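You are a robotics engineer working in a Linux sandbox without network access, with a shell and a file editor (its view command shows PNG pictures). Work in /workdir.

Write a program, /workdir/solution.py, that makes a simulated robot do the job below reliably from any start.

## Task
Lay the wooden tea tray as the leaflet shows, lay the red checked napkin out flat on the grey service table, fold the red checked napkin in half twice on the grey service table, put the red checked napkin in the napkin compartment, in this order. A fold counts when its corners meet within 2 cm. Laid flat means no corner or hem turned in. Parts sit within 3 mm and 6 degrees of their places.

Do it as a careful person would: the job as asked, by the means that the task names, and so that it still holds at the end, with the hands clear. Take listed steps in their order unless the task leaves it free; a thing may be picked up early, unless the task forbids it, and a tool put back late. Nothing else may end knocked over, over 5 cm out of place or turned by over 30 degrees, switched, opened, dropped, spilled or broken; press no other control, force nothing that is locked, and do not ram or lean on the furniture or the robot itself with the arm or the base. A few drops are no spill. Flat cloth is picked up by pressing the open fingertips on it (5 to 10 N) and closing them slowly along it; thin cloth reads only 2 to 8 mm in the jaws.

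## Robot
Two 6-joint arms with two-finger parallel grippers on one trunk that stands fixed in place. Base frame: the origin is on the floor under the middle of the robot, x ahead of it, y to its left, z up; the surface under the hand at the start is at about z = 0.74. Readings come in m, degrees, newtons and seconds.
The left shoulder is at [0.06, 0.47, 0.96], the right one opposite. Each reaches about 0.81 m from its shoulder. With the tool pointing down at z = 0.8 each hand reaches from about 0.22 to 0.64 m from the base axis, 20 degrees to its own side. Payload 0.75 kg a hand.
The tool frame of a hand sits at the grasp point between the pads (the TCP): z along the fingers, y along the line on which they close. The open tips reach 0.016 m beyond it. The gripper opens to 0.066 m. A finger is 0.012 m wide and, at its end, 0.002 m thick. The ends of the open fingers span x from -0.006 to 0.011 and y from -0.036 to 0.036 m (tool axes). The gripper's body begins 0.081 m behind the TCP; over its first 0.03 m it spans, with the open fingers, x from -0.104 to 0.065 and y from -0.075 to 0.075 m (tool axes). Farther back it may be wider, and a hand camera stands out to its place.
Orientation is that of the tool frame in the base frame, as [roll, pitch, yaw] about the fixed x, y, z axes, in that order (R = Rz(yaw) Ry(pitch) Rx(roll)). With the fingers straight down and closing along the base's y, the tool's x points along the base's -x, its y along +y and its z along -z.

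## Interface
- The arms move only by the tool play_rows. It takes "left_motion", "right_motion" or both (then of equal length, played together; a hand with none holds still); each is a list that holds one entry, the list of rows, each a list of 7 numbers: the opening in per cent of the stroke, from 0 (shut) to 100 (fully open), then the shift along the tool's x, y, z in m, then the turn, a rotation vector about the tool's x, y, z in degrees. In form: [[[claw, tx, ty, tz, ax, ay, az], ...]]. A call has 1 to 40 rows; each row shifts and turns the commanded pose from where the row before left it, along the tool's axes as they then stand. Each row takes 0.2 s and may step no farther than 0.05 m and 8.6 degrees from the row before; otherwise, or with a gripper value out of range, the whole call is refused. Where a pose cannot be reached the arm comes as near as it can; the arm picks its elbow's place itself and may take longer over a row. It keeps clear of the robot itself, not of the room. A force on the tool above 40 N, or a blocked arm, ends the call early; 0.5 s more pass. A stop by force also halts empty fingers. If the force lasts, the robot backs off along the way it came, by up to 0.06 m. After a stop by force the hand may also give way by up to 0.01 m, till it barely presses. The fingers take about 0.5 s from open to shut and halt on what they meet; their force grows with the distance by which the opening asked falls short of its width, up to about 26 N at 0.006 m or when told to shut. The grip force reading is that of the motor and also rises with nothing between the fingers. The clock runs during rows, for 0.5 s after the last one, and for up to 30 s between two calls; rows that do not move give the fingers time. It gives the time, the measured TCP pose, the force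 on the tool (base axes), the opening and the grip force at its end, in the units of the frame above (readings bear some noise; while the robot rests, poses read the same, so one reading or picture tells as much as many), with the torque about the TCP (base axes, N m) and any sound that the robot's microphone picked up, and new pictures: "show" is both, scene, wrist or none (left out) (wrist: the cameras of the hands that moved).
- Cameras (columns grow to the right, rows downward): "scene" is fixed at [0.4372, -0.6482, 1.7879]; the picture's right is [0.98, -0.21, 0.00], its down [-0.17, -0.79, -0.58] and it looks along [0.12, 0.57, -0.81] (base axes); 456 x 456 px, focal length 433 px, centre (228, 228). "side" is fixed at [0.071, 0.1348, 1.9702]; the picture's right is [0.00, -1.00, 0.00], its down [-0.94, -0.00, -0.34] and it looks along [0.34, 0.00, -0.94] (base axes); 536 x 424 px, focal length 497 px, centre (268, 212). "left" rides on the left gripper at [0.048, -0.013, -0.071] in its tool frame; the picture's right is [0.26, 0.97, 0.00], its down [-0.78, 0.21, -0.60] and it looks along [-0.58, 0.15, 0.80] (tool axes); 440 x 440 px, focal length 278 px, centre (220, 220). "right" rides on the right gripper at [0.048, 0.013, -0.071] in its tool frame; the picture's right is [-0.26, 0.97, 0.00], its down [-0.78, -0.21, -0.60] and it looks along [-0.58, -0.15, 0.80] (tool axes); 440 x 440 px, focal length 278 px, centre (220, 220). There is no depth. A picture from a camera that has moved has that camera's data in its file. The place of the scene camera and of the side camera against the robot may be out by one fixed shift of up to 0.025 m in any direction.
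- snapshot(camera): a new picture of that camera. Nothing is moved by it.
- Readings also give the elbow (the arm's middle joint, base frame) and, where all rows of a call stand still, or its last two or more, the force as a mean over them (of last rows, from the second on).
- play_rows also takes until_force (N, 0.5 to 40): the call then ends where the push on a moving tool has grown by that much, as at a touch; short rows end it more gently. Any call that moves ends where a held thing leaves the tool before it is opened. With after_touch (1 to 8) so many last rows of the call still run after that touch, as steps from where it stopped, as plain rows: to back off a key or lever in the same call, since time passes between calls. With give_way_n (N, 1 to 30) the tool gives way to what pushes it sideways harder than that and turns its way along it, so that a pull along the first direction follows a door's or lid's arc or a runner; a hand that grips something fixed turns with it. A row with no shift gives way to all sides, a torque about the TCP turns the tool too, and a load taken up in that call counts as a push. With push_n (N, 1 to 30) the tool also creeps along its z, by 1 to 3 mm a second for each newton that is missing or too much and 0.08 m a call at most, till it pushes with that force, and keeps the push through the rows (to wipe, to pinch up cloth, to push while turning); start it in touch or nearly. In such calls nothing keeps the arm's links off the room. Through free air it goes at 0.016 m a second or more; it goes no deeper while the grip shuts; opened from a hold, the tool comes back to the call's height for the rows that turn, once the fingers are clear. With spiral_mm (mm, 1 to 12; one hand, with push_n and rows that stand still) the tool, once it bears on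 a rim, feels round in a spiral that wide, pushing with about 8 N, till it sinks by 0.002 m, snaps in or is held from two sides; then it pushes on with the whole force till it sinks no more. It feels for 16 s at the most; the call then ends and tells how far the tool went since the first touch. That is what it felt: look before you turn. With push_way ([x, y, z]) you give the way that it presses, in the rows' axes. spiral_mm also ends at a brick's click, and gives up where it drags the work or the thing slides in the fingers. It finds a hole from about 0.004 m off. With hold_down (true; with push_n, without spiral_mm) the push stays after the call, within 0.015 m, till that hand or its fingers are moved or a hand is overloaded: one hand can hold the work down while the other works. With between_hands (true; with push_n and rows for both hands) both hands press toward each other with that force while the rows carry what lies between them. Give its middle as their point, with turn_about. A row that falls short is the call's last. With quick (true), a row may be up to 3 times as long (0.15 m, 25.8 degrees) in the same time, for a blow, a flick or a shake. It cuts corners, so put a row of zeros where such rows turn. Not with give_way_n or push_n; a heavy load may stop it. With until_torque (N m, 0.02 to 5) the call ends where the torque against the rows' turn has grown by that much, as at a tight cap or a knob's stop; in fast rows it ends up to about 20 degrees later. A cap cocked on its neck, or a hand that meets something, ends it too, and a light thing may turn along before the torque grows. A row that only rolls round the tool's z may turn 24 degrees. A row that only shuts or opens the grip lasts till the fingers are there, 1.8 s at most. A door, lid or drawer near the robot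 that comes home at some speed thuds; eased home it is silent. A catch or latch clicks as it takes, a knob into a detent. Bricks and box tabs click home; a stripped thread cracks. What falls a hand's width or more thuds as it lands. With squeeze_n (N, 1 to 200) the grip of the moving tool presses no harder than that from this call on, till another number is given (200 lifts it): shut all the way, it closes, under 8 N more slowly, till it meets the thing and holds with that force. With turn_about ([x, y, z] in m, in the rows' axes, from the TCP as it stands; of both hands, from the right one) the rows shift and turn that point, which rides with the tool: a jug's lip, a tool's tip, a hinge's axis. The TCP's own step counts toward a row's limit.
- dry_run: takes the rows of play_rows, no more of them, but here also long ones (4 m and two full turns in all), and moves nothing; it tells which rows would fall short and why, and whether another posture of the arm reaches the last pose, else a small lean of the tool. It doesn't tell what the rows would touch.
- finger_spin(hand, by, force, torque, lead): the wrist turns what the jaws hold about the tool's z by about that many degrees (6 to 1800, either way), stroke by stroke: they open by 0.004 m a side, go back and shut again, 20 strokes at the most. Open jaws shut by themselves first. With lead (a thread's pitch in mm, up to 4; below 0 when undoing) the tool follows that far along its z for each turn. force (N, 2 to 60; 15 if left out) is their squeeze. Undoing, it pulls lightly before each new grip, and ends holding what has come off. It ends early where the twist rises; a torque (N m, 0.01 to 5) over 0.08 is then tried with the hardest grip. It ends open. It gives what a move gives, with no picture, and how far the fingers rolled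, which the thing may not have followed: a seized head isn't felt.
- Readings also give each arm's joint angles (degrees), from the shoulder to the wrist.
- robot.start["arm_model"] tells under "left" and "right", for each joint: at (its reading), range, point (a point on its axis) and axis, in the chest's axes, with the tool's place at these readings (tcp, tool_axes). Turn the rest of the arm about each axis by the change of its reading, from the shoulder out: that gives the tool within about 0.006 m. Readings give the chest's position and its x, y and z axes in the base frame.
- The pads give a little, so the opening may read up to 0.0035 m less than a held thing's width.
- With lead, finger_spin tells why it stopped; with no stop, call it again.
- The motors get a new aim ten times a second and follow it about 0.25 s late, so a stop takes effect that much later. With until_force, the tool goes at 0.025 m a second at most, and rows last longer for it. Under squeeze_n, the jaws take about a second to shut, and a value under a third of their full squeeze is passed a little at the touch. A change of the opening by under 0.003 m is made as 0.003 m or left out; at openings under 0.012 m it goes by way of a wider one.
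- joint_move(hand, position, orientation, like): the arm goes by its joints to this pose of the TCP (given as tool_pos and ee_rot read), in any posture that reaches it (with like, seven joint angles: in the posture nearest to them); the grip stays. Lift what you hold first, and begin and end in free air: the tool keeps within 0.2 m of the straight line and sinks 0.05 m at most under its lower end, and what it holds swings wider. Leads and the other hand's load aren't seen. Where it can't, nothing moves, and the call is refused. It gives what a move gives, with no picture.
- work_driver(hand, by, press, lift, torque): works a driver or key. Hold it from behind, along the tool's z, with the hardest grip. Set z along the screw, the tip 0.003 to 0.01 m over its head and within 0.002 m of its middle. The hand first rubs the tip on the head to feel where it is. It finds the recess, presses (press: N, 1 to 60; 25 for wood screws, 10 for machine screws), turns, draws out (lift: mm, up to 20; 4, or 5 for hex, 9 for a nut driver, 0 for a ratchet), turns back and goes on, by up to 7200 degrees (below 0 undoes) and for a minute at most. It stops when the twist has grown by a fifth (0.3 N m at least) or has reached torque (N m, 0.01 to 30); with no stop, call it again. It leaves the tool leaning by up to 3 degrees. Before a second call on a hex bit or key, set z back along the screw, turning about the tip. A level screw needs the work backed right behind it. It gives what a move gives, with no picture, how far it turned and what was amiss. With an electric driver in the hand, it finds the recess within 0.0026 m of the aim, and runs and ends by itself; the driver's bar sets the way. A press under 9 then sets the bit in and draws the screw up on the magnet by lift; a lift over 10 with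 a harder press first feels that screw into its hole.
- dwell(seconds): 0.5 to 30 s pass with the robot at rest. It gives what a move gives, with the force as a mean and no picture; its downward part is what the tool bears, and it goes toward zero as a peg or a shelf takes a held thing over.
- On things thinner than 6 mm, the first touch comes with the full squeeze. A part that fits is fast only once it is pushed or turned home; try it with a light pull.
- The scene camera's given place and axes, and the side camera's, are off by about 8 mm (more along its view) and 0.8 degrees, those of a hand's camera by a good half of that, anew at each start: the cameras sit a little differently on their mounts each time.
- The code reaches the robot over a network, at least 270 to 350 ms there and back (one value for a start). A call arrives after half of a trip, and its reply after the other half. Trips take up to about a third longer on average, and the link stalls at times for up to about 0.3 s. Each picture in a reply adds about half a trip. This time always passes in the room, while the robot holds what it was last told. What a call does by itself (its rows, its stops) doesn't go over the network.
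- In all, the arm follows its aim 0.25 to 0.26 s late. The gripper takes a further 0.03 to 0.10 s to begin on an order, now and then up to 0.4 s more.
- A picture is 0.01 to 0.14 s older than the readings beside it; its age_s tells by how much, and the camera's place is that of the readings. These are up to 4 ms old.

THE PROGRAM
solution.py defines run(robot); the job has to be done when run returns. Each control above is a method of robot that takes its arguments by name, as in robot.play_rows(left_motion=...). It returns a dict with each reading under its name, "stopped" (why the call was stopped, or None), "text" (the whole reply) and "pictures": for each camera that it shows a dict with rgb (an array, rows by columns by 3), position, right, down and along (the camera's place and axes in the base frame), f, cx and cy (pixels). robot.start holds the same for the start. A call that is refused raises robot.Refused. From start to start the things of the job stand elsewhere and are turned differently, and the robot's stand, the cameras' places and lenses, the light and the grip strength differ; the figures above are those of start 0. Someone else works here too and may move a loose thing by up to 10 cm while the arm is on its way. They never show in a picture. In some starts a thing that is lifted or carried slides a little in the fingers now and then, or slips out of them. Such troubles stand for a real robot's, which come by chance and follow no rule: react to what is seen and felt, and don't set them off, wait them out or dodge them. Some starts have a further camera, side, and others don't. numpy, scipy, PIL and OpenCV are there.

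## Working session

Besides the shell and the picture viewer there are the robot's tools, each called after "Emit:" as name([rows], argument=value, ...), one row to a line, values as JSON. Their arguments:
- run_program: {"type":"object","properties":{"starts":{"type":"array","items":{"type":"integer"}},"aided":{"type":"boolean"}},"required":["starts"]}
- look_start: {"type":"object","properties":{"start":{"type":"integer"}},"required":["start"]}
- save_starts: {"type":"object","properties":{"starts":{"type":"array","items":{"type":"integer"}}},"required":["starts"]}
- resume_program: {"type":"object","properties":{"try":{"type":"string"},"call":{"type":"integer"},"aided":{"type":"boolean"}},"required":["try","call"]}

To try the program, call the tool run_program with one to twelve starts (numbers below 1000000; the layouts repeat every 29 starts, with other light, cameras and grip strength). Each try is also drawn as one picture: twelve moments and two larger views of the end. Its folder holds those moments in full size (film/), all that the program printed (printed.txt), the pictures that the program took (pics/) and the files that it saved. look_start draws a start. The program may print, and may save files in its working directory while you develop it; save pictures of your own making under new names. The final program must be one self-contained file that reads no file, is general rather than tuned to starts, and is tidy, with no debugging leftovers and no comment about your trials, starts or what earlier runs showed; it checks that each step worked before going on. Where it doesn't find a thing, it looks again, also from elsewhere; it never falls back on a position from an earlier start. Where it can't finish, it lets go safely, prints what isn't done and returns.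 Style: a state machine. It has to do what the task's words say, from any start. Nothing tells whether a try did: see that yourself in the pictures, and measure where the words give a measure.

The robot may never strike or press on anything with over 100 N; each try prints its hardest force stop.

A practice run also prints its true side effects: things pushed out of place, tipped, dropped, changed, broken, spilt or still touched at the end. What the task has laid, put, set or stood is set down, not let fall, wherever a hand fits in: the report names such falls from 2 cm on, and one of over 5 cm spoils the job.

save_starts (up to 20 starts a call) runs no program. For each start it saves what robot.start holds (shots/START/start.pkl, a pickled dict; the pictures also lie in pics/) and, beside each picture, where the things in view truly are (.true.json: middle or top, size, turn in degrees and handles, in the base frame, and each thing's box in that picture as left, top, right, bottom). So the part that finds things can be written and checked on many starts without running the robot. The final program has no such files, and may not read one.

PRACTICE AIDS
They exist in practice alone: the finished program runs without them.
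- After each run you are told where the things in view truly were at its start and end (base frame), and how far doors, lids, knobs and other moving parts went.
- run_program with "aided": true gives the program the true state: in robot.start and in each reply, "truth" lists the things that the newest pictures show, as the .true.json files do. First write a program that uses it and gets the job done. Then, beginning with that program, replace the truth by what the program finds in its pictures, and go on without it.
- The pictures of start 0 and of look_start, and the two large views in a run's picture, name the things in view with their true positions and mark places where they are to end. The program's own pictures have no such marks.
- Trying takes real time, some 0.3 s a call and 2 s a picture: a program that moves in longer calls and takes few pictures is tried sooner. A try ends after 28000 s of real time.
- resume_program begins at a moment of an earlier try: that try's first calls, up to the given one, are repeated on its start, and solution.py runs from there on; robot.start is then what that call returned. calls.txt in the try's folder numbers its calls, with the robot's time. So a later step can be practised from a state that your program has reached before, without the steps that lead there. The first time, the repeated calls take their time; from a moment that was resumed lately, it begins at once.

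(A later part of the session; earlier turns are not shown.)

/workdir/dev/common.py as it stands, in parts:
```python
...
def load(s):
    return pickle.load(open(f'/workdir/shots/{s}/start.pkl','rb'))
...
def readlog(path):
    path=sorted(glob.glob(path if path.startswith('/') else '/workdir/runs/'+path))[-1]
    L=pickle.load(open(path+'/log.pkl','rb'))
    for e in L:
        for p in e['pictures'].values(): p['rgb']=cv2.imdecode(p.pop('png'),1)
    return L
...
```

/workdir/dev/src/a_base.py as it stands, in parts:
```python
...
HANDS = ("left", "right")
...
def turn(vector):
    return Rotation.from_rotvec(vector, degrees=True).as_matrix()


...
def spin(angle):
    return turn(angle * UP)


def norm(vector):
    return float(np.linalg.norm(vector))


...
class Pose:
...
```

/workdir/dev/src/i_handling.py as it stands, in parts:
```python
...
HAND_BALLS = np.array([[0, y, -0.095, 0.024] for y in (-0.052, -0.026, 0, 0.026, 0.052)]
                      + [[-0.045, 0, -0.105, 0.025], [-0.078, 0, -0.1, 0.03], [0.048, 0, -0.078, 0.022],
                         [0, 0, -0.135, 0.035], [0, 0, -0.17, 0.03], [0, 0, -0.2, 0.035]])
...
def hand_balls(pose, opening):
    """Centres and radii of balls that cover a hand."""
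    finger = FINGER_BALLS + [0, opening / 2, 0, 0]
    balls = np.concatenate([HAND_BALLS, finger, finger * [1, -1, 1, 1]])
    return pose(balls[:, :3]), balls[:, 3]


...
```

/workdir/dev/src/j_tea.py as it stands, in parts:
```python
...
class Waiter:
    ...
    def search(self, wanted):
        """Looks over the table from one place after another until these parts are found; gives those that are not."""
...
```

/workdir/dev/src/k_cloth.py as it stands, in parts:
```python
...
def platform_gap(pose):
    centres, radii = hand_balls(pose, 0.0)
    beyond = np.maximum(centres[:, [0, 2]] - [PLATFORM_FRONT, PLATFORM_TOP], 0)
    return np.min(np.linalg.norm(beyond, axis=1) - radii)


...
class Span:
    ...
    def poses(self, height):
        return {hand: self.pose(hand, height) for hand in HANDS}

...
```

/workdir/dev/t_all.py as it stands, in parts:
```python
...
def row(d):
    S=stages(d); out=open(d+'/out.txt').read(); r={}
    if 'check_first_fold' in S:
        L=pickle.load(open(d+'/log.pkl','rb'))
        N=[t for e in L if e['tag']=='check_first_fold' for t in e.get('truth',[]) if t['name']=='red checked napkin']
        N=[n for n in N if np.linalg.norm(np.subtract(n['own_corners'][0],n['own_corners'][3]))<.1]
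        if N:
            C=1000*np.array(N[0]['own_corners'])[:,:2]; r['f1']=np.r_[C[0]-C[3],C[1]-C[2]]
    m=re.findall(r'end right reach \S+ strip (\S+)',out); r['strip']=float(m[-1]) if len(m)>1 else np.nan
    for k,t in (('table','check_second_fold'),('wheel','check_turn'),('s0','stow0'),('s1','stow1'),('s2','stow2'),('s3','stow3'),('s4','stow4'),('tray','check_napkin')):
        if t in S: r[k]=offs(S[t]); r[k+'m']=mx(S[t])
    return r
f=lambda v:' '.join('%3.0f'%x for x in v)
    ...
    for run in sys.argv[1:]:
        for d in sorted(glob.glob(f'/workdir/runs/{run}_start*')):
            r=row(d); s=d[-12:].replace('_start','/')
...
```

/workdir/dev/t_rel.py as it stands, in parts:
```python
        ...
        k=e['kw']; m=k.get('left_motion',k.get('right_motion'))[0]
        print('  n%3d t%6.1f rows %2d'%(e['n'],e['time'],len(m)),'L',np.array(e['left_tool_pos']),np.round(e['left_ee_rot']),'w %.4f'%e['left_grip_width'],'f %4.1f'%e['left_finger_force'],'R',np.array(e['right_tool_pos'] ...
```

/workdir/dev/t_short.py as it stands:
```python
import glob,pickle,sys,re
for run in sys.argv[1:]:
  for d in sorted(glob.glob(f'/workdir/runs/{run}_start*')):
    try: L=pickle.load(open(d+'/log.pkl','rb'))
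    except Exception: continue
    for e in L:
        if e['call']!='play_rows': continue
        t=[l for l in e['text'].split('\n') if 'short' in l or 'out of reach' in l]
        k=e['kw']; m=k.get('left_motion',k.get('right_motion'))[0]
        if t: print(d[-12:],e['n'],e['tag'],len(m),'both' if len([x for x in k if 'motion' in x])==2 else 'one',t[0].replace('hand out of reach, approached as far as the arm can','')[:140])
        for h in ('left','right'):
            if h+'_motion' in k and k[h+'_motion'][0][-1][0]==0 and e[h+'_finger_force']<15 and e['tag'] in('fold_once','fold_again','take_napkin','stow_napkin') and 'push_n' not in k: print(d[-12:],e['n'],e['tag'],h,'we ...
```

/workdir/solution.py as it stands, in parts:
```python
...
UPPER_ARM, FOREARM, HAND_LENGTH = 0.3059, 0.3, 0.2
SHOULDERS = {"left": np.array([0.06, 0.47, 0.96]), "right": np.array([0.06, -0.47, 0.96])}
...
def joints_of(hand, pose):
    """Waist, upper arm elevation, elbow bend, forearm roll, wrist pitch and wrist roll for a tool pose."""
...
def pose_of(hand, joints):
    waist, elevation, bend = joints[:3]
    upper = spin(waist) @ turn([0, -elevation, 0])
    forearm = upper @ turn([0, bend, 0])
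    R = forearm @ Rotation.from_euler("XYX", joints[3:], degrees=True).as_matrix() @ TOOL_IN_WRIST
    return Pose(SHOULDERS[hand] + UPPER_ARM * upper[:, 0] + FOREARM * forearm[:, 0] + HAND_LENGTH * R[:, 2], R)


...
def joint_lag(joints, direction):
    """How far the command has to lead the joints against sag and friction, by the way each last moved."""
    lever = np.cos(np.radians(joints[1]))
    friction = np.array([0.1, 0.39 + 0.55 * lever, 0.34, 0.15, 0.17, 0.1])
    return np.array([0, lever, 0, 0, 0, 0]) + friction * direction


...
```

```bash
cd /workdir/dev; python3 t_short.py 036 037 038 040 041 043 044 045 047 048 > /tmp/short.txt; grep -v weak /tmp/short.txt | cut -c1-170; python3 - <<'E'
from common import *
for a in ('047_start221','045_start221','048_start206'):
    L=readlog(a); print(a)
    for i,e in enumerate(L):
        k=e['kw']
        if e['call']=='play_rows' and e['tag'] in('fold_once','fold_again') and any(k[x][0][-1][0]==0 for x in k if 'motion' in x):
            m=k.get('left_motion',k.get('right_motion'))[0]
            print('  ',e['n'],e['tag'],'dt %.1f'%(e['time']-L[i-1]['time']),[round(r[0]) for r in m][:10],k.get('push_n'),e['left_grip_width'],e['left_finger_force'],e['right_grip_width'],e['right_finger_force'])
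E
```

```text
036_start134 82 fold_again 12 both right : row 4 (row 4: the arm would meet the robot's body; short by 0.007 m and 0.0 degrees)
036_start188 97 fold_again 12 both right : row 3 (row 3: the arm would meet the robot's body; short by 0.003 m and 0.0 degrees)
037_start205 219 fold_again 12 both right : row 4 (row 4: the arm would meet the robot's body; short by 0.008 m and 0.0 degrees)
037_start207 236 lay_flat 6 both left : row 2 (row 2: the arm would meet the robot's body; short by 0.005 m and 0.0 degrees)
037_start207 282 fold_again 11 both right : row 3 (row 3: the arm would meet the robot's body; short by 0.012 m and 0.0 degrees)
037_start210 245 fold_again 12 both right : row 1 (row 1: the arm would meet the robot's body; short by 0.009 m and 1.0 degrees)
037_start211 226 fold_again 12 both right : row 4 (row 4: the arm would meet the robot's body; short by 0.012 m and 0.0 degrees)
037_start214 88 left lid take 4 one left : row 2 (row 2: the arm would meet the robot's body; short by 0.006 m and 0.0 degrees)
037_start214 224 fold_again 12 both right : row 4 (row 4: the arm would meet the robot's body; short by 0.013 m and 0.0 degrees)
038_start206 107 fold_again 12 both right : row 4 (row 4: the arm would meet the robot's body; short by 0.012 m and 0.0 degrees)
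038_start210 55 fold_again 11 both right : row 1 (row 1: the arm would meet the robot's body; short by 0.02 m and 1.0 degrees)
038_start213 64 fold_again 12 both right : row 4 (row 4: the arm would meet the robot's body; short by 0.011 m and 0.0 degrees)
038_start214 114 fold_again 12 both right : row 4 (row 4: the arm would meet the robot's body; short by 0.012 m and 0.0 degrees)
040_start227 254 fold_again 12 both right : row 3 (row 3: the arm would meet the robot's body; short by 0.006 m and 0.0 degrees)
040_start229 296 fold_again 12 both right : row 4 (row 4: the arm would meet the robot's body; short by 0.01 m and 0.0 degrees)
040_start231 313 fold_again 12 both right : row 4 (row 4: the arm would meet the robot's body; short by 0.004 m and 0.0 degrees)
041_start215 54 fold_again 12 both right : row 4 (row 4: the arm would meet the robot's body; short by 0.008 m and 0.0 degrees)
041_start230 54 fold_again 12 both right : row 3 (row 3: the arm would meet the robot's body; short by 0.006 m and 0.0 degrees)
041_start231 144 fold_again 12 both right : row 4 (row 4: the arm would meet the robot's body; short by 0.007 m and 0.0 degrees)
043_start203 21 fold_once 11 both left : row 3 (row 3: joint 2 at its end (1 is at the shoulder); short by 0.011 m and 0.0 degrees)
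043_start204 19 fold_once 12 both left : row 3 (row 3: joint 2 at its end (1 is at the shoulder); short by 0.011 m and 0.0 degrees)
043_start206 30 fold_once 12 both left : row 3 (row 3: joint 2 at its end (1 is at the shoulder); short by 0.007 m and 0.0 degrees)
043_start206 59 fold_again 12 both right : row 4 (row 4: the arm would meet the robot's body; short by 0.013 m and 0.0 degrees)
043_start207 48 fold_again 12 both right : row 3 (row 3: the arm would meet the robot's body; short by 0.006 m and 0.0 degrees)
043_start210 75 fold_once 12 both left : row 2 (row 2: joint 2 at its end (1 is at the shoulder); short by 0.004 m and 0.0 degrees)
043_start210 98 fold_again 12 both right : row 1 (row 1: the arm would meet the robot's body; short by 0.018 m and 2.0 degrees)
043_start212 32 fold_once 11 both left : row 2 (row 2: joint 2 at its end (1 is at the shoulder); short by 0.007 m and 0.0 degrees)
043_start213 34 fold_once 12 both left : row 3 (row 3: joint 2 at its end (1 is at the shoulder); short by 0.007 m and 0.0 degrees)
043_start213 66 fold_again 12 both right : row 4 (row 4: the arm would meet the robot's body; short by 0.011 m and 0.0 degrees)
043_start217 30 fold_once 11 both left : row 3 (row 3: joint 2 at its end (1 is at the shoulder); short by 0.014 m and 0.0 degrees)
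043_start221 43 fold_once 12 both left : row 3 (row 3: joint 2 at its end (1 is at the shoulder); short by 0.014 m and 1.0 degrees)
043_start224 30 fold_once 12 both left : row 4 (row 4: joint 2 at its end (1 is at the shoulder); short by 0.014 m and 0.0 degrees)
043_start230 31 fold_once 12 both left : row 4 (row 4: joint 2 at its end (1 is at the shoulder); short by 0.013 m and 0.0 degrees)
044_start206 73 fold_again 12 both right : row 4 (row 4: the arm would meet the robot's body; short by 0.013 m and 0.0 degrees)
044_start207 54 fold_again 12 both right : row 4 (row 4: the arm would meet the robot's body; short by 0.003 m and 0.0 degrees)
044_start210 54 fold_again 12 both right : row 2 (row 2: the arm would meet the robot's body; short by 0.006 m and 0.0 degrees)
044_start213 74 fold_again 12 both right : row 4 (row 4: the arm would meet the robot's body; short by 0.012 m and 0.0 degrees)
044_start221 71 fold_again 20 both right : row 8 (row 8: the arm would meet the other arm; short by 0.006 m and 0.0 degrees)
044_start221 72 fold_again 17 both right : row 1 (row 1: the arm would meet the other arm; short by 0.019 m and 6.0 degrees)
044_start221 73 fold_again 24 both right : row 1 (row 1: the arm would meet the other arm; short by 0.006 m and 2.0 degrees)
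044_start221 75 fold_again 28 both left : row 8 (row 8: the arm would meet the other arm; short by 0.004 m and 1.0 degrees)
044_start230 105 fold_again 12 both right : row 3 (row 3: the arm would meet the robot's body; short by 0.008 m and 0.0 degrees)
045_start207 66 fold_again 12 both right : row 4 (row 4: the arm would meet the robot's body; short by 0.012 m and 0.0 degrees)
045_start210 75 fold_again 12 both right : row 1 (row 1: the arm would meet the robot's body; short by 0.008 m and 1.0 degrees)
045_start213 55 fold_again 12 both right : row 4 (row 4: the arm would meet the robot's body; short by 0.012 m and 0.0 degrees)
047_start206 54 fold_again 12 both right : row 4 (row 4: the arm would meet the robot's body; short by 0.01 m and 0.0 degrees)
047_start206 117 even_on_table 5 one left : row 4 (row 4: joint 2 at its end (1 is at the shoulder); short by 0.003 m and 0.0 degrees)
047_start206 118 even_on_table 10 one left : row 2 (row 2: joint 2 at its end (1 is at the shoulder); short by 0.011 m and 1.0 degrees)
047_start210 72 fold_again 12 both right : row 1 (row 1: the arm would meet the robot's body; short by 0.007 m and 1.0 degrees)
047_start213 74 fold_again 12 both right : row 4 (row 4: the arm would meet the robot's body; short by 0.012 m and 0.0 degrees)
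047_start221 62 fold_again 22 both right : row 8 (row 8: the arm would meet the other arm; short by 0.004 m and 0.0 degrees)
047_start221 63 fold_again 21 both right : row 1 (row 1: the arm would meet the other arm; short by 0.014 m and 4.0 degrees)
047_start221 64 fold_again 28 both right : row 1 (row 1: the arm would meet the other arm; short by 0.012 m and 4.0 degrees)
047_start221 66 fold_again 28 both left : row 7 (row 7: the arm would meet the other arm; short by 0.008 m and 3.0 degrees)
048_start210 75 fold_again 12 both right : row 2 (row 2: the arm would meet the robot's body; short by 0.007 m and 0.0 degrees)
047_start221
   37 fold_once dt 9.5 [61, 54, 47, 40, 33, 26, 19, 0, 0] 6 0.0024 4.6 0.0041 7.2
   38 fold_once dt 1.7 [0, 0, 0, 0] None 0.0024 4.5 0.0024 2.8
   39 fold_once dt 2.2 [0, 0, 0, 0, 0, 0] None 0.0024 4.9 0.0024 3.0
   40 fold_once dt 3.5 [0, 0, 0, 0, 0, 0, 0, 0, 0, 0] None 0.0024 5.6 0.0024 3.1
   41 fold_once dt 4.9 [0, 0, 0, 0, 0, 0, 0, 0, 0, 0] None 0.0024 4.9 0.0024 3.5
   59 fold_again dt 8.4 [60, 53, 46, 39, 33, 26, 19, 0, 0] 9 0.0024 4.7 0.0027 25.0
   61 fold_again dt 2.2 [0, 0, 0, 0] None 0.002 4.3 0.0024 25.1
   62 fold_again dt 2.6 [0, 0, 0, 0, 0, 0, 0, 0, 0, 0] None 0.002 4.1 0.0024 25.2
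   63 fold_again dt 1.2 [0, 0, 0, 0, 0, 0, 0, 0, 0, 0] None 0.002 4.2 0.0024 25.0
   64 fold_again dt 1.1 [0, 0, 0, 0, 0, 0, 0, 0, 0, 0] None 0.002 4.0 0.0024 25.4
045_start221
   47 fold_once dt 7.9 [61, 54, 47, 40, 33, 26, 19, 0, 0] 6 0.002 24.9 0.0024 5.6
   48 fold_once dt 1.7 [0, 0, 0, 0] None 0.002 25.4 0.0024 4.5
   49 fold_once dt 2.1 [0, 0, 0, 0, 0, 0] None 0.002 25.3 0.0024 4.5
   50 fold_once dt 3.5 [0, 0, 0, 0, 0, 0, 0, 0, 0, 0] None 0.002 25.4 0.0024 4.9
   51 fold_once dt 4.9 [0, 0, 0, 0, 0, 0, 0, 0, 0, 0] None 0.002 25.0 0.0024 5.5
   67 fold_again dt 9.8 [60, 53, 46, 39, 33, 26, 19, 0, 0] 6 0.0037 4.7 0.0027 24.4
   69 fold_again dt 2.2 [0, 0, 0, 0] None 0.0017 25.5 0.0027 25.1
   70 fold_again dt 5.5 [0, 0, 0, 0, 0, 0, 0, 0, 0, 0] None 0.0017 25.1 0.0024 24.9
   71 fold_again dt 2.3 [0, 0, 0, 0, 0, 0, 0] None 0.0017 25.1 0.0024 25.0
   72 fold_again dt 3.3 [0, 0, 0, 0, 0, 0, 0, 0, 0, 0] None 0.0017 24.9 0.0024 24.6
048_start206
   23 fold_once dt 8.9 [61, 54, 47, 40, 33, 26, 19, 0, 0] 6 0.0022 5.8 0.0022 6.4
   24 fold_once dt 1.6 [0, 0, 0, 0] None 0.0022 5.3 0.0022 6.4
   25 fold_once dt 2.1 [0, 0, 0, 0, 0, 0] None 0.0022 5.9 0.0022 6.2
   26 fold_once dt 4.1 [0, 0, 0, 0, 0, 0, 0, 0, 0, 0] None 0.0022 6.2 0.0022 6.1
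   27 fold_once dt 4.9 [0, 0, 0, 0, 0, 0, 0, 0, 0, 0] None 0.0022 5.7 0.0022 6.7
   47 fold_again dt 4.8 [60, 53, 46, 39, 33, 26, 19, 0, 0] 6 0.0018 30.9 0.0018 31.3
   56 fold_again dt 7.6 [34, 31, 29, 26, 24, 21, 19, 0, 0] 5 0.0018 31.2 0.0043 5.3
   58 fold_again dt 2.2 [0, 0, 0, 0] None 0.0018 30.8 0.004 4.4
   59 fold_again dt 5.4 [0, 0, 0, 0, 0, 0, 0, 0, 0, 0] None 0.0018 30.9 0.004 4.3
   60 fold_again dt 2.3 [0, 0, 0, 0, 0, 0, 0] None 0.0015 31.2 0.004 4.1
   61 fold_again dt 3.4 [0, 0, 0, 0, 0, 0, 0, 0, 0, 0] None 0.0015 30.7 0.0037 4.3
```

```bash
cd /workdir/dev; cat > t_w3.py <<'E'
import sys,glob,re
from t_all import *
R=[]
for run in sys.argv[1:]:
    for d in sorted(glob.glob(f'/workdir/runs/{run}_start*')):
        try: r=row(d)
        except Exception: continue
        if 'table' not in r: continue
        L=pickle.load(open(d+'/log.pkl','rb')); es=[e for e in L if e['tag'] in('fold_again','bite') and e['call']=='play_rows']
        sh=[e for e in es if 'right_motion' in e['kw'] and e['kw']['right_motion'][0][-1][0]==0]
        g=[e for e in sh if 'push_n' in e['kw'] and len(e['kw']['right_motion'][0])>5]
        if not g: continue
        cut=[re.search(r'row (\d+): the arm would meet the (\w+)',e['text']) for e in es]; cut=[c.group(1)+c.group(2)[0] for c in cut if c]
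        w=lambda e,h:'%2d/%2d'%(round(e[h+'_grip_width']*1e4),e[h+'_finger_force'])
        lift=[e for e in sh if e['n']>g[-1]['n']]
        R.append((g[-1]['right_finger_force']>15,g[-1]['right_grip_width'],d[-12:].replace('_start','/'),len(g),'R',w(g[-1],'right'),w(lift[0],'right'),w(sh[-1],'right'),'L',w(g[-1],'left'),w(sh[-1],'left'),'M%3d'%r['tablem'],'a',f(r['table'][[0,3,2,1],0]),'st%2d'%r['strip'],*cut))
for x in sorted(R): print(*x[2:])
E
python3 t_w3.py 036 037 038 040 041 044 045 047 048
```

```text
048/212 2 R 22/ 3 14/33 14/32 L 18/32 18/33 M185 a  70 -90 -52  72 st13
038/204 1 R 24/ 4 24/ 4 21/ 4 L 21/ 6 21/ 6 M168 a  72 -94 -43  65 st13
040/231 1 R 24/ 8 24/ 7 28/ 8 L 24/ 5 20/ 3 M 17 a  -2  -0   1   2 st13 4r
048/213 2 R 24/ 5 21/ 4 21/ 5 L 21/ 6 21/ 6 M 29 a  -3 -10  19  -7 st13
048/230 2 R 24/ 6 24/ 6 24/ 6 L 24/ 3 21/ 2 M 16 a  -4  -6   6   4 st12
037/207 1 R 25/ 4 19/31 15/31 L 25/ 5 22/ 3 M 30 a -19  11  11  -3 st13 3r
048/207 2 R 25/ 4 22/ 3 22/ 3 L 15/30 15/30 M160 a  60 -83 -42  66 st12
041/209 1 R 31/ 3 14/32 14/31 L 17/32 17/32 M170 a  72 -95 -40  63 st 5
047/207 2 R 31/ 7 31/ 7 25/ 5 L 62/11 15/31 M 34 a  -4   6  14 -17 st19
038/169 2 R 32/ 8 30/ 7 30/ 6 L 24/ 5 17/33 M 15 a  -4  -4   8   0 st12
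036/192 1 R 34/ 3 21/27 21/28 L 26/ 5 21/ 3 M 16 a   2  -3  -1   1 st 9
038/214 2 R 34/ 9 32/ 9 28/ 8 L 18/31 16/30 M  9 a  -4   3   4  -3 st12 4r
048/218 1 R 34/ 8 31/ 7 26/ 6 L 23/ 6 21/ 5 M 19 a   7   2   1  -9 st14
038/212 1 R 35/14 34/13 32/13 L 18/33 18/33 M 11 a   0  -3   7  -3 st12
040/229 1 R 36/ 4 34/ 3 34/ 3 L 36/ 6 17/23 M 10 a  -3  -1   5  -0 st15 4r
047/217 1 R 36/ 5 18/27 16/27 L 34/ 4 16/27 M220 a  84 -92 -68  77 st 3
040/227 1 R 37/ 6 37/ 6 40/ 7 L 31/ 3 18/33 M 24 a -14   7   9  -1 st15 3r
044/221 1 R 37/ 7 37/ 5 37/ 6 L 44/ 7 17/24 M 24 a  14   1  -8  -8 st12 8o 1o 1o 8o
/036/15 1 R 38/ 8 35/ 7 38/ 9 L 22/ 6 19/ 6 M  9 a   1   1   3  -5 st13
044/204 1 R 38/ 8 38/ 9 24/ 4 L 28/ 5 18/31 M 17 a  -4  -4  10  -2 st12
045/204 1 R 38/11 35/11 35/11 L 18/31 18/32 M  9 a  -1   3   1  -4 st12
047/224 1 R 39/11 37/10 35/ 9 L 30/ 5 16/32 M  9 a   2   3   0  -5 st13
048/224 1 R 39/ 5 39/ 5 39/ 4 L 37/ 4 16/32 M 12 a   3  -2   0  -2 st12
037/206 1 R 40/ 9 37/ 7 35/ 8 L 20/ 4 20/ 4 M 11 a   5  -1   1  -4 st13
040/217 1 R 40/ 9 38/ 8 36/ 8 L 36/ 4 16/28 M 16 a  -4  -4   7   1 st14
041/207 1 R 40/ 6 40/ 5 40/ 6 L 28/ 4 15/30 M  9 a   1  -3   4  -2 st13
045/217 1 R 40/ 8 36/ 7 40/ 9 L 16/28 16/28 M 10 a   4  -2   1  -2 st13
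038/205 2 R 41/ 6 37/ 5 37/ 5 L 41/ 3 19/22 M 39 a -11  -9  23  -2 st19
038/209 1 R 41/ 8 41/ 7 41/ 8 L 24/ 7 20/ 5 M 10 a   0   4   2  -6 st13
041/221 1 R 41/ 7 37/ 7 37/ 6 L 20/ 4 20/ 3 M 11 a   5  -1   1  -5 st10
041/224 1 R 41/ 7 37/ 6 37/ 6 L 23/ 4 21/ 3 M 13 a   6  -1  -2  -3 st10
044/213 1 R 42/ 8 42/ 7 39/ 7 L 51/ 7 18/33 M 21 a  -1 -14   8   7 st13 4r
044/218 2 R 42/ 4 21/24 23/24 L 47/24 23/24 M 19 a   2  -6  -5   9 st13
037/212 1 R 43/ 7 38/ 5 37/ 5 L 18/33 18/32 M 21 a -10  -1   8   3 st13
038/207 1 R 43/ 8 40/ 8 40/ 7 L 22/ 4 15/31 M  7 a  -0  -1   3  -2 st13
045/203 1 R 43/ 6 40/ 5 36/ 5 L 18/32 14/32 M 10 a   2   0  -1  -2 st12
045/207 1 R 43/ 6 37/ 5 19/30 L 34/ 4 15/31 M 12 a   1  -2   6  -6 st13 4r
045/212 1 R 43/ 8 40/ 7 38/ 7 L 24/ 6 21/ 5 M  9 a   0   1   2  -4 st12
048/206 2 R 43/ 5 40/ 4 37/ 4 L 18/31 15/30 M  7 a   1   2   1  -4 st16
037/205 1 R 44/ 4 44/ 4 44/ 3 L 30/ 3 19/22 M 10 a  -2   1   4  -2 st15 4r
037/214 1 R 44/ 5 42/ 4 40/ 3 L 22/ 5 20/ 5 M 10 a   1   3   3  -6 st16 4r
040/224 1 R 44/ 6 39/ 5 21/33 L 28/ 4 16/33 M 12 a   3  -4   5  -4 st15
044/212 1 R 45/11 42/10 37/ 9 L 26/ 5 16/32 M 14 a  -6   4   4  -2 st14
047/212 1 R 45/11 42/11 40/10 L 26/ 5 21/ 3 M 11 a  -1  -2   4  -0 st13
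037/204 1 R 46/ 8 38/ 6 38/ 6 L 18/31 18/32 M 12 a   4  -1   1  -4 st12
038/211 2 R 46/ 2 44/ 2 22/24 L 31/ 4 22/ 2 M 38 a -19  -2  12   9 st12
040/215 1 R 46/ 4 44/ 5 44/ 3 L 39/ 4 17/21 M  7 a   0  -2   3  -2 st14
047/204 1 R 46/11 42/10 38/ 9 L 35/ 7 18/32 M 12 a  -2   5   1  -4 st13
047/210 1 R 46/ 9 41/ 7 38/ 7 L 30/ 7 22/ 4 M 11 a   2  -6   4   0 st15 1r
/036/38 1 R 47/10 43/ 8 42/ 7 L 23/ 5 20/ 4 M 11 a   1   1   3  -5 st13
038/203 1 R 47/ 6 43/ 4 40/ 3 L 25/ 4 14/32 M 10 a   1   2  -1  -2 st13
040/218 1 R 47/ 5 44/ 4 42/ 4 L 36/ 4 18/24 M  9 a   4  -2   1  -3 st13
044/203 1 R 47/ 8 43/ 6 40/ 6 L 32/ 5 14/33 M  9 a   2  -3   3  -2 st13
044/207 1 R 47/ 7 40/ 5 43/ 6 L 34/ 8 19/ 4 M  6 a   1  -2  -0   2 st15 4r
037/209 1 R 48/ 8 44/ 7 41/ 5 L 20/ 8 20/ 8 M 14 a   5  -3   5  -6 st13
041/217 1 R 48/ 8 42/ 5 40/ 5 L 22/ 4 20/ 3 M 12 a   7  -2  -1  -3 st12
048/217 1 R 48/ 6 40/ 4 18/28 L 36/ 3 16/28 M 15 a   4  -3  -2   0 st12
048/221 2 R 48/ 6 48/ 6 44/ 5 L 17/24 17/24 M  9 a  -2   2   3  -3 st12
036/179 1 R 49/ 9 42/ 6 42/ 5 L 23/ 4 23/ 4 M 13 a   6  -1  -0  -4 st12
041/203 1 R 50/ 8 43/ 5 43/ 5 L 18/33 18/33 M  8 a  -2   4   0  -3 st13
038/210 1 R 51/ 7 46/ 5 43/ 5 L 24/ 8 19/ 6 M  9 a   1  -2   2  -2 st15 1r
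047/213 1 R 51/ 8 45/ 7 42/ 6 L 18/33 18/32 M  9 a  -3   4   3  -4 st13 4r
040/230 1 R 53/ 6 46/ 4 46/ 4 L 18/29 18/28 M 11 a  -0   0   1  -2 st13
048/203 2 R 54/ 5 47/ 4 22/32 L 18/33 18/33 M 15 a   7   2  -4  -5 st15
048/210 2 R 59/ 3 59/ 4 24/32 L 16/32 16/32 M 10 a  -4   1   3  -0 st15 2r
038/206 2 R 63/13 63/13 22/31 L 47/ 8 18/30 M 45 a -29  -2  15  16 st17 4r
041/228 1 R 105/ 0 38/ 6 35/ 6 L 119/ 0 18/10 M 13 a   5   2  -1  -7 st14
036/130 1 R 114/ 0 42/ 9 39/ 8 L 102/ 1 18/27 M 15 a   7   0  -5  -3 st12
037/213 1 R 120/ 0 18/32 18/32 L 105/ 1 15/32 M 17 a   0  -3   8  -6 st12
044/230 2 R 123/ 0 46/ 5 42/ 5 L 109/ 2 18/29 M 19 a   3   9  -2 -10 st11 3r
040/221 1 R 126/ 0 48/ 4 48/ 3 L 126/ 0 17/25 M 11 a   4  -1  -2  -1 st13
045/224 1 R 126/ 0 46/ 4 21/33 L 110/ 1 16/32 M 13 a   2  -2  -1   0 st12
040/228 1 R 129/ 0 49/ 3 21/31 L 119/ 0 21/ 8 M 11 a  -1  -4   4   1 st13
045/230 1 R 136/ 0 46/ 4 18/28 L 119/ 0 18/29 M 13 a   5  -1  -0  -3 st12
041/230 1 R 18/28 18/29 18/28 L 24/ 4 21/ 3 M 16 a   4   3   3 -11 st14 3r
045/206 1 R 18/30 18/30 18/31 L 40/30 37/31 M 41 a -17  -1  16   2 st14
048/204 2 R 18/32 18/31 18/32 L 21/ 6 21/ 5 M166 a  53 -60 -62  68 st12
041/231 1 R 20/33 20/32 20/32 L 16/33 16/33 M 43 a -27   6  16   5 st16 4r
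047/206 1 R 20/31 20/30 20/30 L 65/11 18/31 M 30 a -14  15   3  -5 st14 4r
044/224 1 R 21/32 18/32 18/33 L 35/ 4 16/32 M 19 a  -4   6   7  -8 st13
037/203 1 R 22/32 22/33 22/33 L 14/32 14/33 M 15 a   4   3  -2  -5 st13
044/206 1 R 22/31 22/30 22/30 L 18/30 18/31 M 14 a  -8  -1   5   3 st16 4r
047/203 1 R 22/33 22/33 22/33 L 18/32 14/33 M  9 a   3   0   1  -4 st14
/036/44 1 R 24/32 24/33 24/33 L 29/ 6 19/ 3 M 14 a   3  -6   7  -3 st14
037/210 1 R 24/32 24/33 22/32 L 22/10 19/ 9 M 15 a   2   6   1  -9 st14 1r
038/213 1 R 24/32 24/33 24/33 L 27/ 4 15/33 M 11 a  -5   3   3  -2 st14 4r
041/212 1 R 24/32 22/32 22/32 L 18/33 18/32 M 15 a   4   2   1  -6 st15
044/210 1 R 24/33 24/33 24/33 L 19/33 19/33 M 15 a   1  -8   7  -0 st15 2r
045/210 1 R 24/33 24/32 22/33 L 19/ 6 19/ 6 M  9 a  -2  -2   6  -2 st14 1r
045/213 1 R 24/33 24/32 21/33 L 21/ 4 21/ 5 M  9 a  -1  -3   6  -1 st13 4r
036/180 1 R 26/30 26/30 22/31 L 26/ 7 19/ 5 M  8 a   3  -1   1  -3 st13
036/188 2 R 26/29 26/28 22/28 L 19/29 19/29 M 15 a  -3  -5   5   3 st14 3r
037/211 1 R 26/24 26/24 24/24 L 33/ 4 18/23 M 10 a   2   0   3  -5 st13 4r
041/215 1 R 26/21 24/21 24/21 L 36/ 6 22/ 4 M 13 a   3  -8   4   1 st13 4r
041/218 1 R 26/24 26/24 26/24 L 23/ 5 21/ 4 M 15 a   5  -0   1  -6 st14
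045/221 1 R 27/24 27/25 24/24 L 37/ 4 17/24 M 10 a   2  -2   2  -3 st12
047/221 1 R 27/25 24/25 24/25 L 24/ 4 20/ 4 M 46 a  29   4 -17 -15 st10 8o 1o 1o 7o
044/217 1 R 28/28 28/27 24/27 L 64/10 18/27 M 18 a  -4  -9   8   4 st13
047/230 1 R 28/28 28/28 24/28 L 21/ 5 21/ 5 M 11 a   3  -2  -1  -1 st12
036/134 1 R 30/23 30/23 30/22 L 21/ 4 21/ 4 M 13 a   6   0  -4  -3 st12 4r
045/218 1 R 31/24 29/24 26/23 L 23/ 3 21/ 3 M 15 a   3  -2   2  -3 st14
047/218 1 R 31/24 29/24 26/24 L 18/23 18/23 M 13 a  -3   1   3  -1 st14
```

```bash
cd /workdir/dev; cat src/c_fingers.py | sed -n 1,46p; grep -n "HAND_BALLS\|PLATFORM\|def hand_balls" -A0 src/*.py; sed -n '/^HAND_BALLS/,/^class Room/p' src/i_handling.py | head -50; cat lib.py | head -20
```

```text
# ---------------------------------------------------------------- the hand as its camera sees it

FULL_OPENING = 0.066
TIP = np.array([0.003, 0.0, 0.015])     # middle between the finger ends, in the tool frame


def finger_outline(opening):
    """The straight silhouette edges near both finger ends, in the tool frame."""
    parts = []
    for side in (1, -1):
        def at(x, y, z):
            return x, side * (opening / 2 + y), z
        parts += [segment(at(0.0085, 0.0025, 0.014), at(0.0146, 0.0155, -0.016), (1, 0, 0), 1, count=20),
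                  segment(at(-0.00185, 0.0001, 0.014), at(-0.01615, 0.004, -0.026), (0, -side, 0), 1, count=24),
                  segment(at(0.007, 0.0, 0.0151), at(-0.001, 0.0, 0.01495), (0, -side, 0), 1, count=8)]
    return sum(parts[1:], parts[0])


def hide_fingers(view, tool, opening):
    """Marks the parts of a hand camera's picture that the fingers cover."""
    mask = np.zeros(view.clear.shape, np.uint8)
    tip = [(0.0083, 0.0, 0.015), (0.0083, 0.0022, 0.015), (-0.0016, 0.0, 0.015), (-0.0016, 0.0022, 0.015)]
    shank = [(0.0185, 0.024, -0.035), (0.0185, 0.0, -0.035), (-0.025, 0.0065, -0.051), (-0.025, 0.03, -0.051)]
    root = [(0.0185, 0.0, -0.029), (0.0185, 0.06, -0.029), (0.02, 0.0, -0.06), (-0.03, 0.008, -0.075),
            (-0.03, 0.06, -0.075), (0.02, 0.06, -0.06)]
    for side in (1, -1):
        for corners in (tip + shank, root):
            points = (np.array(corners) + [0, opening / 2, 0]) * [1, side, 1]
            hull = cv2.convexHull(np.round(view.project(tool(points))).astype(np.int32))
            cv2.fillConvexPoly(mask, hull, 1)
    view.clear = 1 - cv2.dilate(mask, np.ones((5, 5), np.uint8)).astype(np.float32)


def locate_camera(picture, given_mount, opening):
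    """The true place of a hand camera in the tool frame, from where it sees the fingers."""
    view, outline, still = View(picture, given_mount), finger_outline(opening), Pose(np.zeros(3))
    smooth = cv2.GaussianBlur(view.channels[LIGHT], (0, 0), 1.5)
    normal = edge_profiles(view, outline, still, 1)[1]
    shifts = np.stack(np.meshgrid(*[np.arange(-0.012, 0.0121, 0.001)] * 3), -1).reshape(-1, 1, 3)
    pixels = view.project(outline.points + shifts)
    rise = np.clip(sample(smooth, pixels + normal) - sample(smooth, pixels - normal), -0.1, 0.1).sum(1)
    fit = fit_outline(view, lambda _: outline, Pose(shifts[np.argmax(rise), 0]),
                      [0.004] * 3 + [0.4] * 3, (6, 4, 2, 2), still)
    return fit.pose.inverse() @ given_mount, fit.support
src/i_handling.py:5:HAND_BALLS = np.array([[0, y, -0.095, 0.024] for y in (-0.052, -0.026, 0, 0.026, 0.052)]
--
src/i_handling.py:9:PLATFORM_FRONT, PLATFORM_TOP = 0.178, 0.83
--
src/i_handling.py:13:def hand_balls(pose, opening):
--
src/i_handling.py:16:    balls = np.concatenate([HAND_BALLS, finger, finger * [1, -1, 1, 1]])
--
src/i_handling.py:38:        tops = [(centres[:, 0] - radii < PLATFORM_FRONT + margin / 2) * PLATFORM_TOP,
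--
src/k_cloth.py:13:    beyond = np.maximum(centres[:, [0, 2]] - [PLATFORM_FRONT, PLATFORM_TOP], 0)
--
src/k_cloth.py:30:        balls.append((np.r_[centres, np.linspace(centres[len(HAND_BALLS) - 1], elbow, 8)], np.r_[radii, 8 * [0.035]]))
HAND_BALLS = np.array([[0, y, -0.095, 0.024] for y in (-0.052, -0.026, 0, 0.026, 0.052)]
                      + [[-0.045, 0, -0.105, 0.025], [-0.078, 0, -0.1, 0.03], [0.048, 0, -0.078, 0.022],
                         [0, 0, -0.135, 0.035], [0, 0, -0.17, 0.03], [0, 0, -0.2, 0.035]])
FINGER_BALLS = np.array([[0.003, 0.003, 0.008, 0.008], [0, 0.008, -0.012, 0.014], [-0.002, 0.013, -0.04, 0.022]])
PLATFORM_FRONT, PLATFORM_TOP = 0.178, 0.83
CARRY_HEIGHT = 0.036


def hand_balls(pose, opening):
    """Centres and radii of balls that cover a hand."""
    finger = FINGER_BALLS + [0, opening / 2, 0, 0]
    balls = np.concatenate([HAND_BALLS, finger, finger * [1, -1, 1, 1]])
    return pose(balls[:, :3]), balls[:, 3]


def part_balls(part, pose):
    """Centres and radii of balls that reach as low and as wide as a part."""
    along, radii = np.array(part.bulk).T
    return pose(np.stack([along, 0 * along, radii], 1)), radii


@dataclass
class Room:
import glob as _g
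for _f in sorted(_g.glob('/workdir/dev/src/*.py')): exec(compile(open(_f).read(),_f,'exec'))
```

```bash
cd /workdir/dev; cat > t_gap.py <<'E'
from lib import *
import glob,pickle,sys,re
np.set_printoptions(precision=3,suppress=True,linewidth=220)
def rd(e,h): return Pose(np.array(e[h+'_tool_pos']),Rotation.from_euler('xyz',e[h+'_ee_rot'],degrees=True).as_matrix())
def gaps(poses):
    balls=[]
    for hand in HANDS:
        waist, elevation = joints_of(hand, poses[hand])[:2]
        elbow = SHOULDERS[hand] + UPPER_ARM * (spin(waist) @ turn([0, -elevation, 0]))[:, 0]
        centres, radii = hand_balls(poses[hand], 0.024)
        balls.append((np.r_[centres, np.linspace(centres[len(HAND_BALLS) - 1], elbow, 8)], np.r_[radii, 8 * [0.035]]))
    (l,lr),(r,rr)=balls; D=np.linalg.norm(l[:,None]-r,axis=2)-lr[:,None]-rr; i=np.unravel_index(D.argmin(),D.shape); return D.min(),i
A=[];B=[]
for run in sys.argv[1:]:
  for d in sorted(glob.glob(f'/workdir/runs/{run}_start*')):
    L=pickle.load(open(d+'/log.pkl','rb'))
    for i,e in enumerate(L):
        if e['call']!='play_rows' or e['tag'] not in ('fold_again','take_napkin'): continue
        m=re.search(r'row (\d+): the arm would meet the (\w+)',e['text']); k=e['kw']
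        P={h:rd(L[i-1],h) for h in HANDS}
        if 'left_motion' in k and 'right_motion' in k:
            for h in HANDS: j=joints_of(h,P[h]); P[h]=pose_of(h,j+joint_lag(j,np.zeros(6)))
            G=[];Q=[]
            for n,rows in enumerate(zip(k['left_motion'][0],k['right_motion'][0])):
                for h,row in zip(HANDS,rows): P[h]=P[h]@Pose(np.array(row[1:4]),turn(row[4:]))
                G.append(gaps(P)); Q.append(platform_gap(P['right']))
                if m and n+1==int(m.group(1)): break
            g=min(G,key=lambda x:x[0])
            if m and m.group(2)=='other': A.append((G[-1][0],'STOP',d[-12:],e['n'],G[-1][1],np.round([1000*x[0] for x in G],0)))
            else: A.append((g[0],'ok',d[-12:],e['n'],g[1],G.index(g),len(G)))
            if m and m.group(2)=='robot': B.append((Q[-1],'STOP',d[-12:],e['n'],np.round(1000*np.array(Q)),re.search(r'short by (\S+)',e['text']).group(1)))
            else: B.append((min(Q),'ok',d[-12:],e['n']))
for a in sorted(A,key=lambda a:a[0])[:26]: print('%.0f'%(1000*a[0]),*a[1:])
print([('%.0f'%(1000*a[0])) for a in A if a[1]=='STOP'])
for a in sorted(B,key=lambda a:a[0])[:40]: print('%.0f'%(1000*a[0]),*a[1:])
print([('%.0f'%(1000*a[0])) for a in B if a[1]=='STOP'])
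E
python3 t_gap.py 041 044 045 047 048 | sed 's/np.int64//g'
```

```text
-7 ok 041_start228 62 ((7), (6)) 18 20
-7 STOP 047_start221 66 ((8), (6)) [23. 19. 12.  6.  1. -4. -7.]
-7 STOP 044_start221 75 ((8), (6)) [26. 19. 12.  7.  2. -2. -5. -7.]
-6 ok 041_start209 53 ((7), (6)) 2 7
-4 ok 048_start207 107 ((7), (6)) 16 22
-2 ok 047_start207 94 ((7), (6)) 17 20
-2 ok 041_start228 64 ((7), (6)) 7 13
-1 ok 041_start209 39 ((7), (6)) 0 3
-0 ok 041_start228 63 ((7), (6)) 6 9
0 ok 047_start224 115 ((7), (6)) 0 22
1 ok 045_start207 62 ((7), (6)) 13 22
1 ok 041_start207 52 ((7), (6)) 17 20
1 ok 041_start207 54 ((7), (6)) 1 12
1 ok 044_start218 75 ((7), (6)) 0 20
1 ok 047_start218 50 ((7), (6)) 1 6
1 ok 044_start213 47 ((7), (6)) 1 6
1 ok 041_start231 141 ((7), (6)) 1 9
1 ok 041_start209 51 ((7), (6)) 0 2
2 ok 041_start209 64 ((7), (6)) 0 20
2 ok 048_start213 65 ((7), (6)) 2 4
2 ok 045_start224 50 ((7), (6)) 13 22
2 ok 044_start218 37 ((7), (6)) 0 6
2 ok 048_start206 59 ((7), (6)) 13 22
2 ok 044_start212 37 ((7), (6)) 1 6
3 ok 041_start209 41 ((7), (6)) 0 6
3 ok 044_start213 39 ((7), (6)) 1 3
['23', '20', '23', '-7', '23', '20', '21', '-7']
-4 STOP 044_start230 105 [11.  4. -4.] 0.008
-2 STOP 047_start210 72 [-2.] 0.007
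-2 STOP 045_start210 75 [-2.] 0.008
-2 STOP 044_start206 73 [16.  9.  1. -2.] 0.013
-2 STOP 047_start206 54 [14.  9.  1. -2.] 0.01
-1 STOP 044_start210 54 [ 4. -1.] 0.006
-1 STOP 048_start210 75 [ 4. -1.] 0.007
-1 STOP 041_start230 54 [13.  6. -1.] 0.006
0 ok 045_start210 73
0 ok 047_start210 70
3 STOP 041_start215 54 [14.  7.  2.  3.] 0.008
3 STOP 045_start207 66 [15.  9.  4.  3.] 0.012
3 ok 045_start210 74
4 ok 047_start210 71
5 ok 048_start210 73
5 ok 044_start210 52
5 ok 048_start206 63
5 STOP 044_start213 74 [15.  8.  4.  5.] 0.012
5 STOP 045_start213 55 [15.  8.  4.  5.] 0.012
5 STOP 047_start213 74 [15.  8.  4.  5.] 0.012
7 STOP 041_start231 144 [30. 20. 12.  7.] 0.007
8 ok 044_start210 53
8 ok 045_start210 76
9 ok 048_start210 74
9 ok 041_start207 56
10 ok 047_start210 73
10 ok 047_start203 48
11 ok 048_start207 111
11 ok 044_start230 106
11 STOP 044_start207 54 [21. 14. 11. 11.] 0.003
11 ok 044_start206 74
12 ok 041_start228 66
12 ok 047_start224 119
13 ok 041_start230 55
13 ok 047_start206 55
15 ok 044_start230 103
16 ok 044_start210 55
16 ok 048_start213 70
16 ok 041_start230 52
16 ok 048_start210 76
['3', '-1', '7', '-2', '11', '-1', '5', '-4', '3', '-2', '5', '-2', '-2', '5', '-1']
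```

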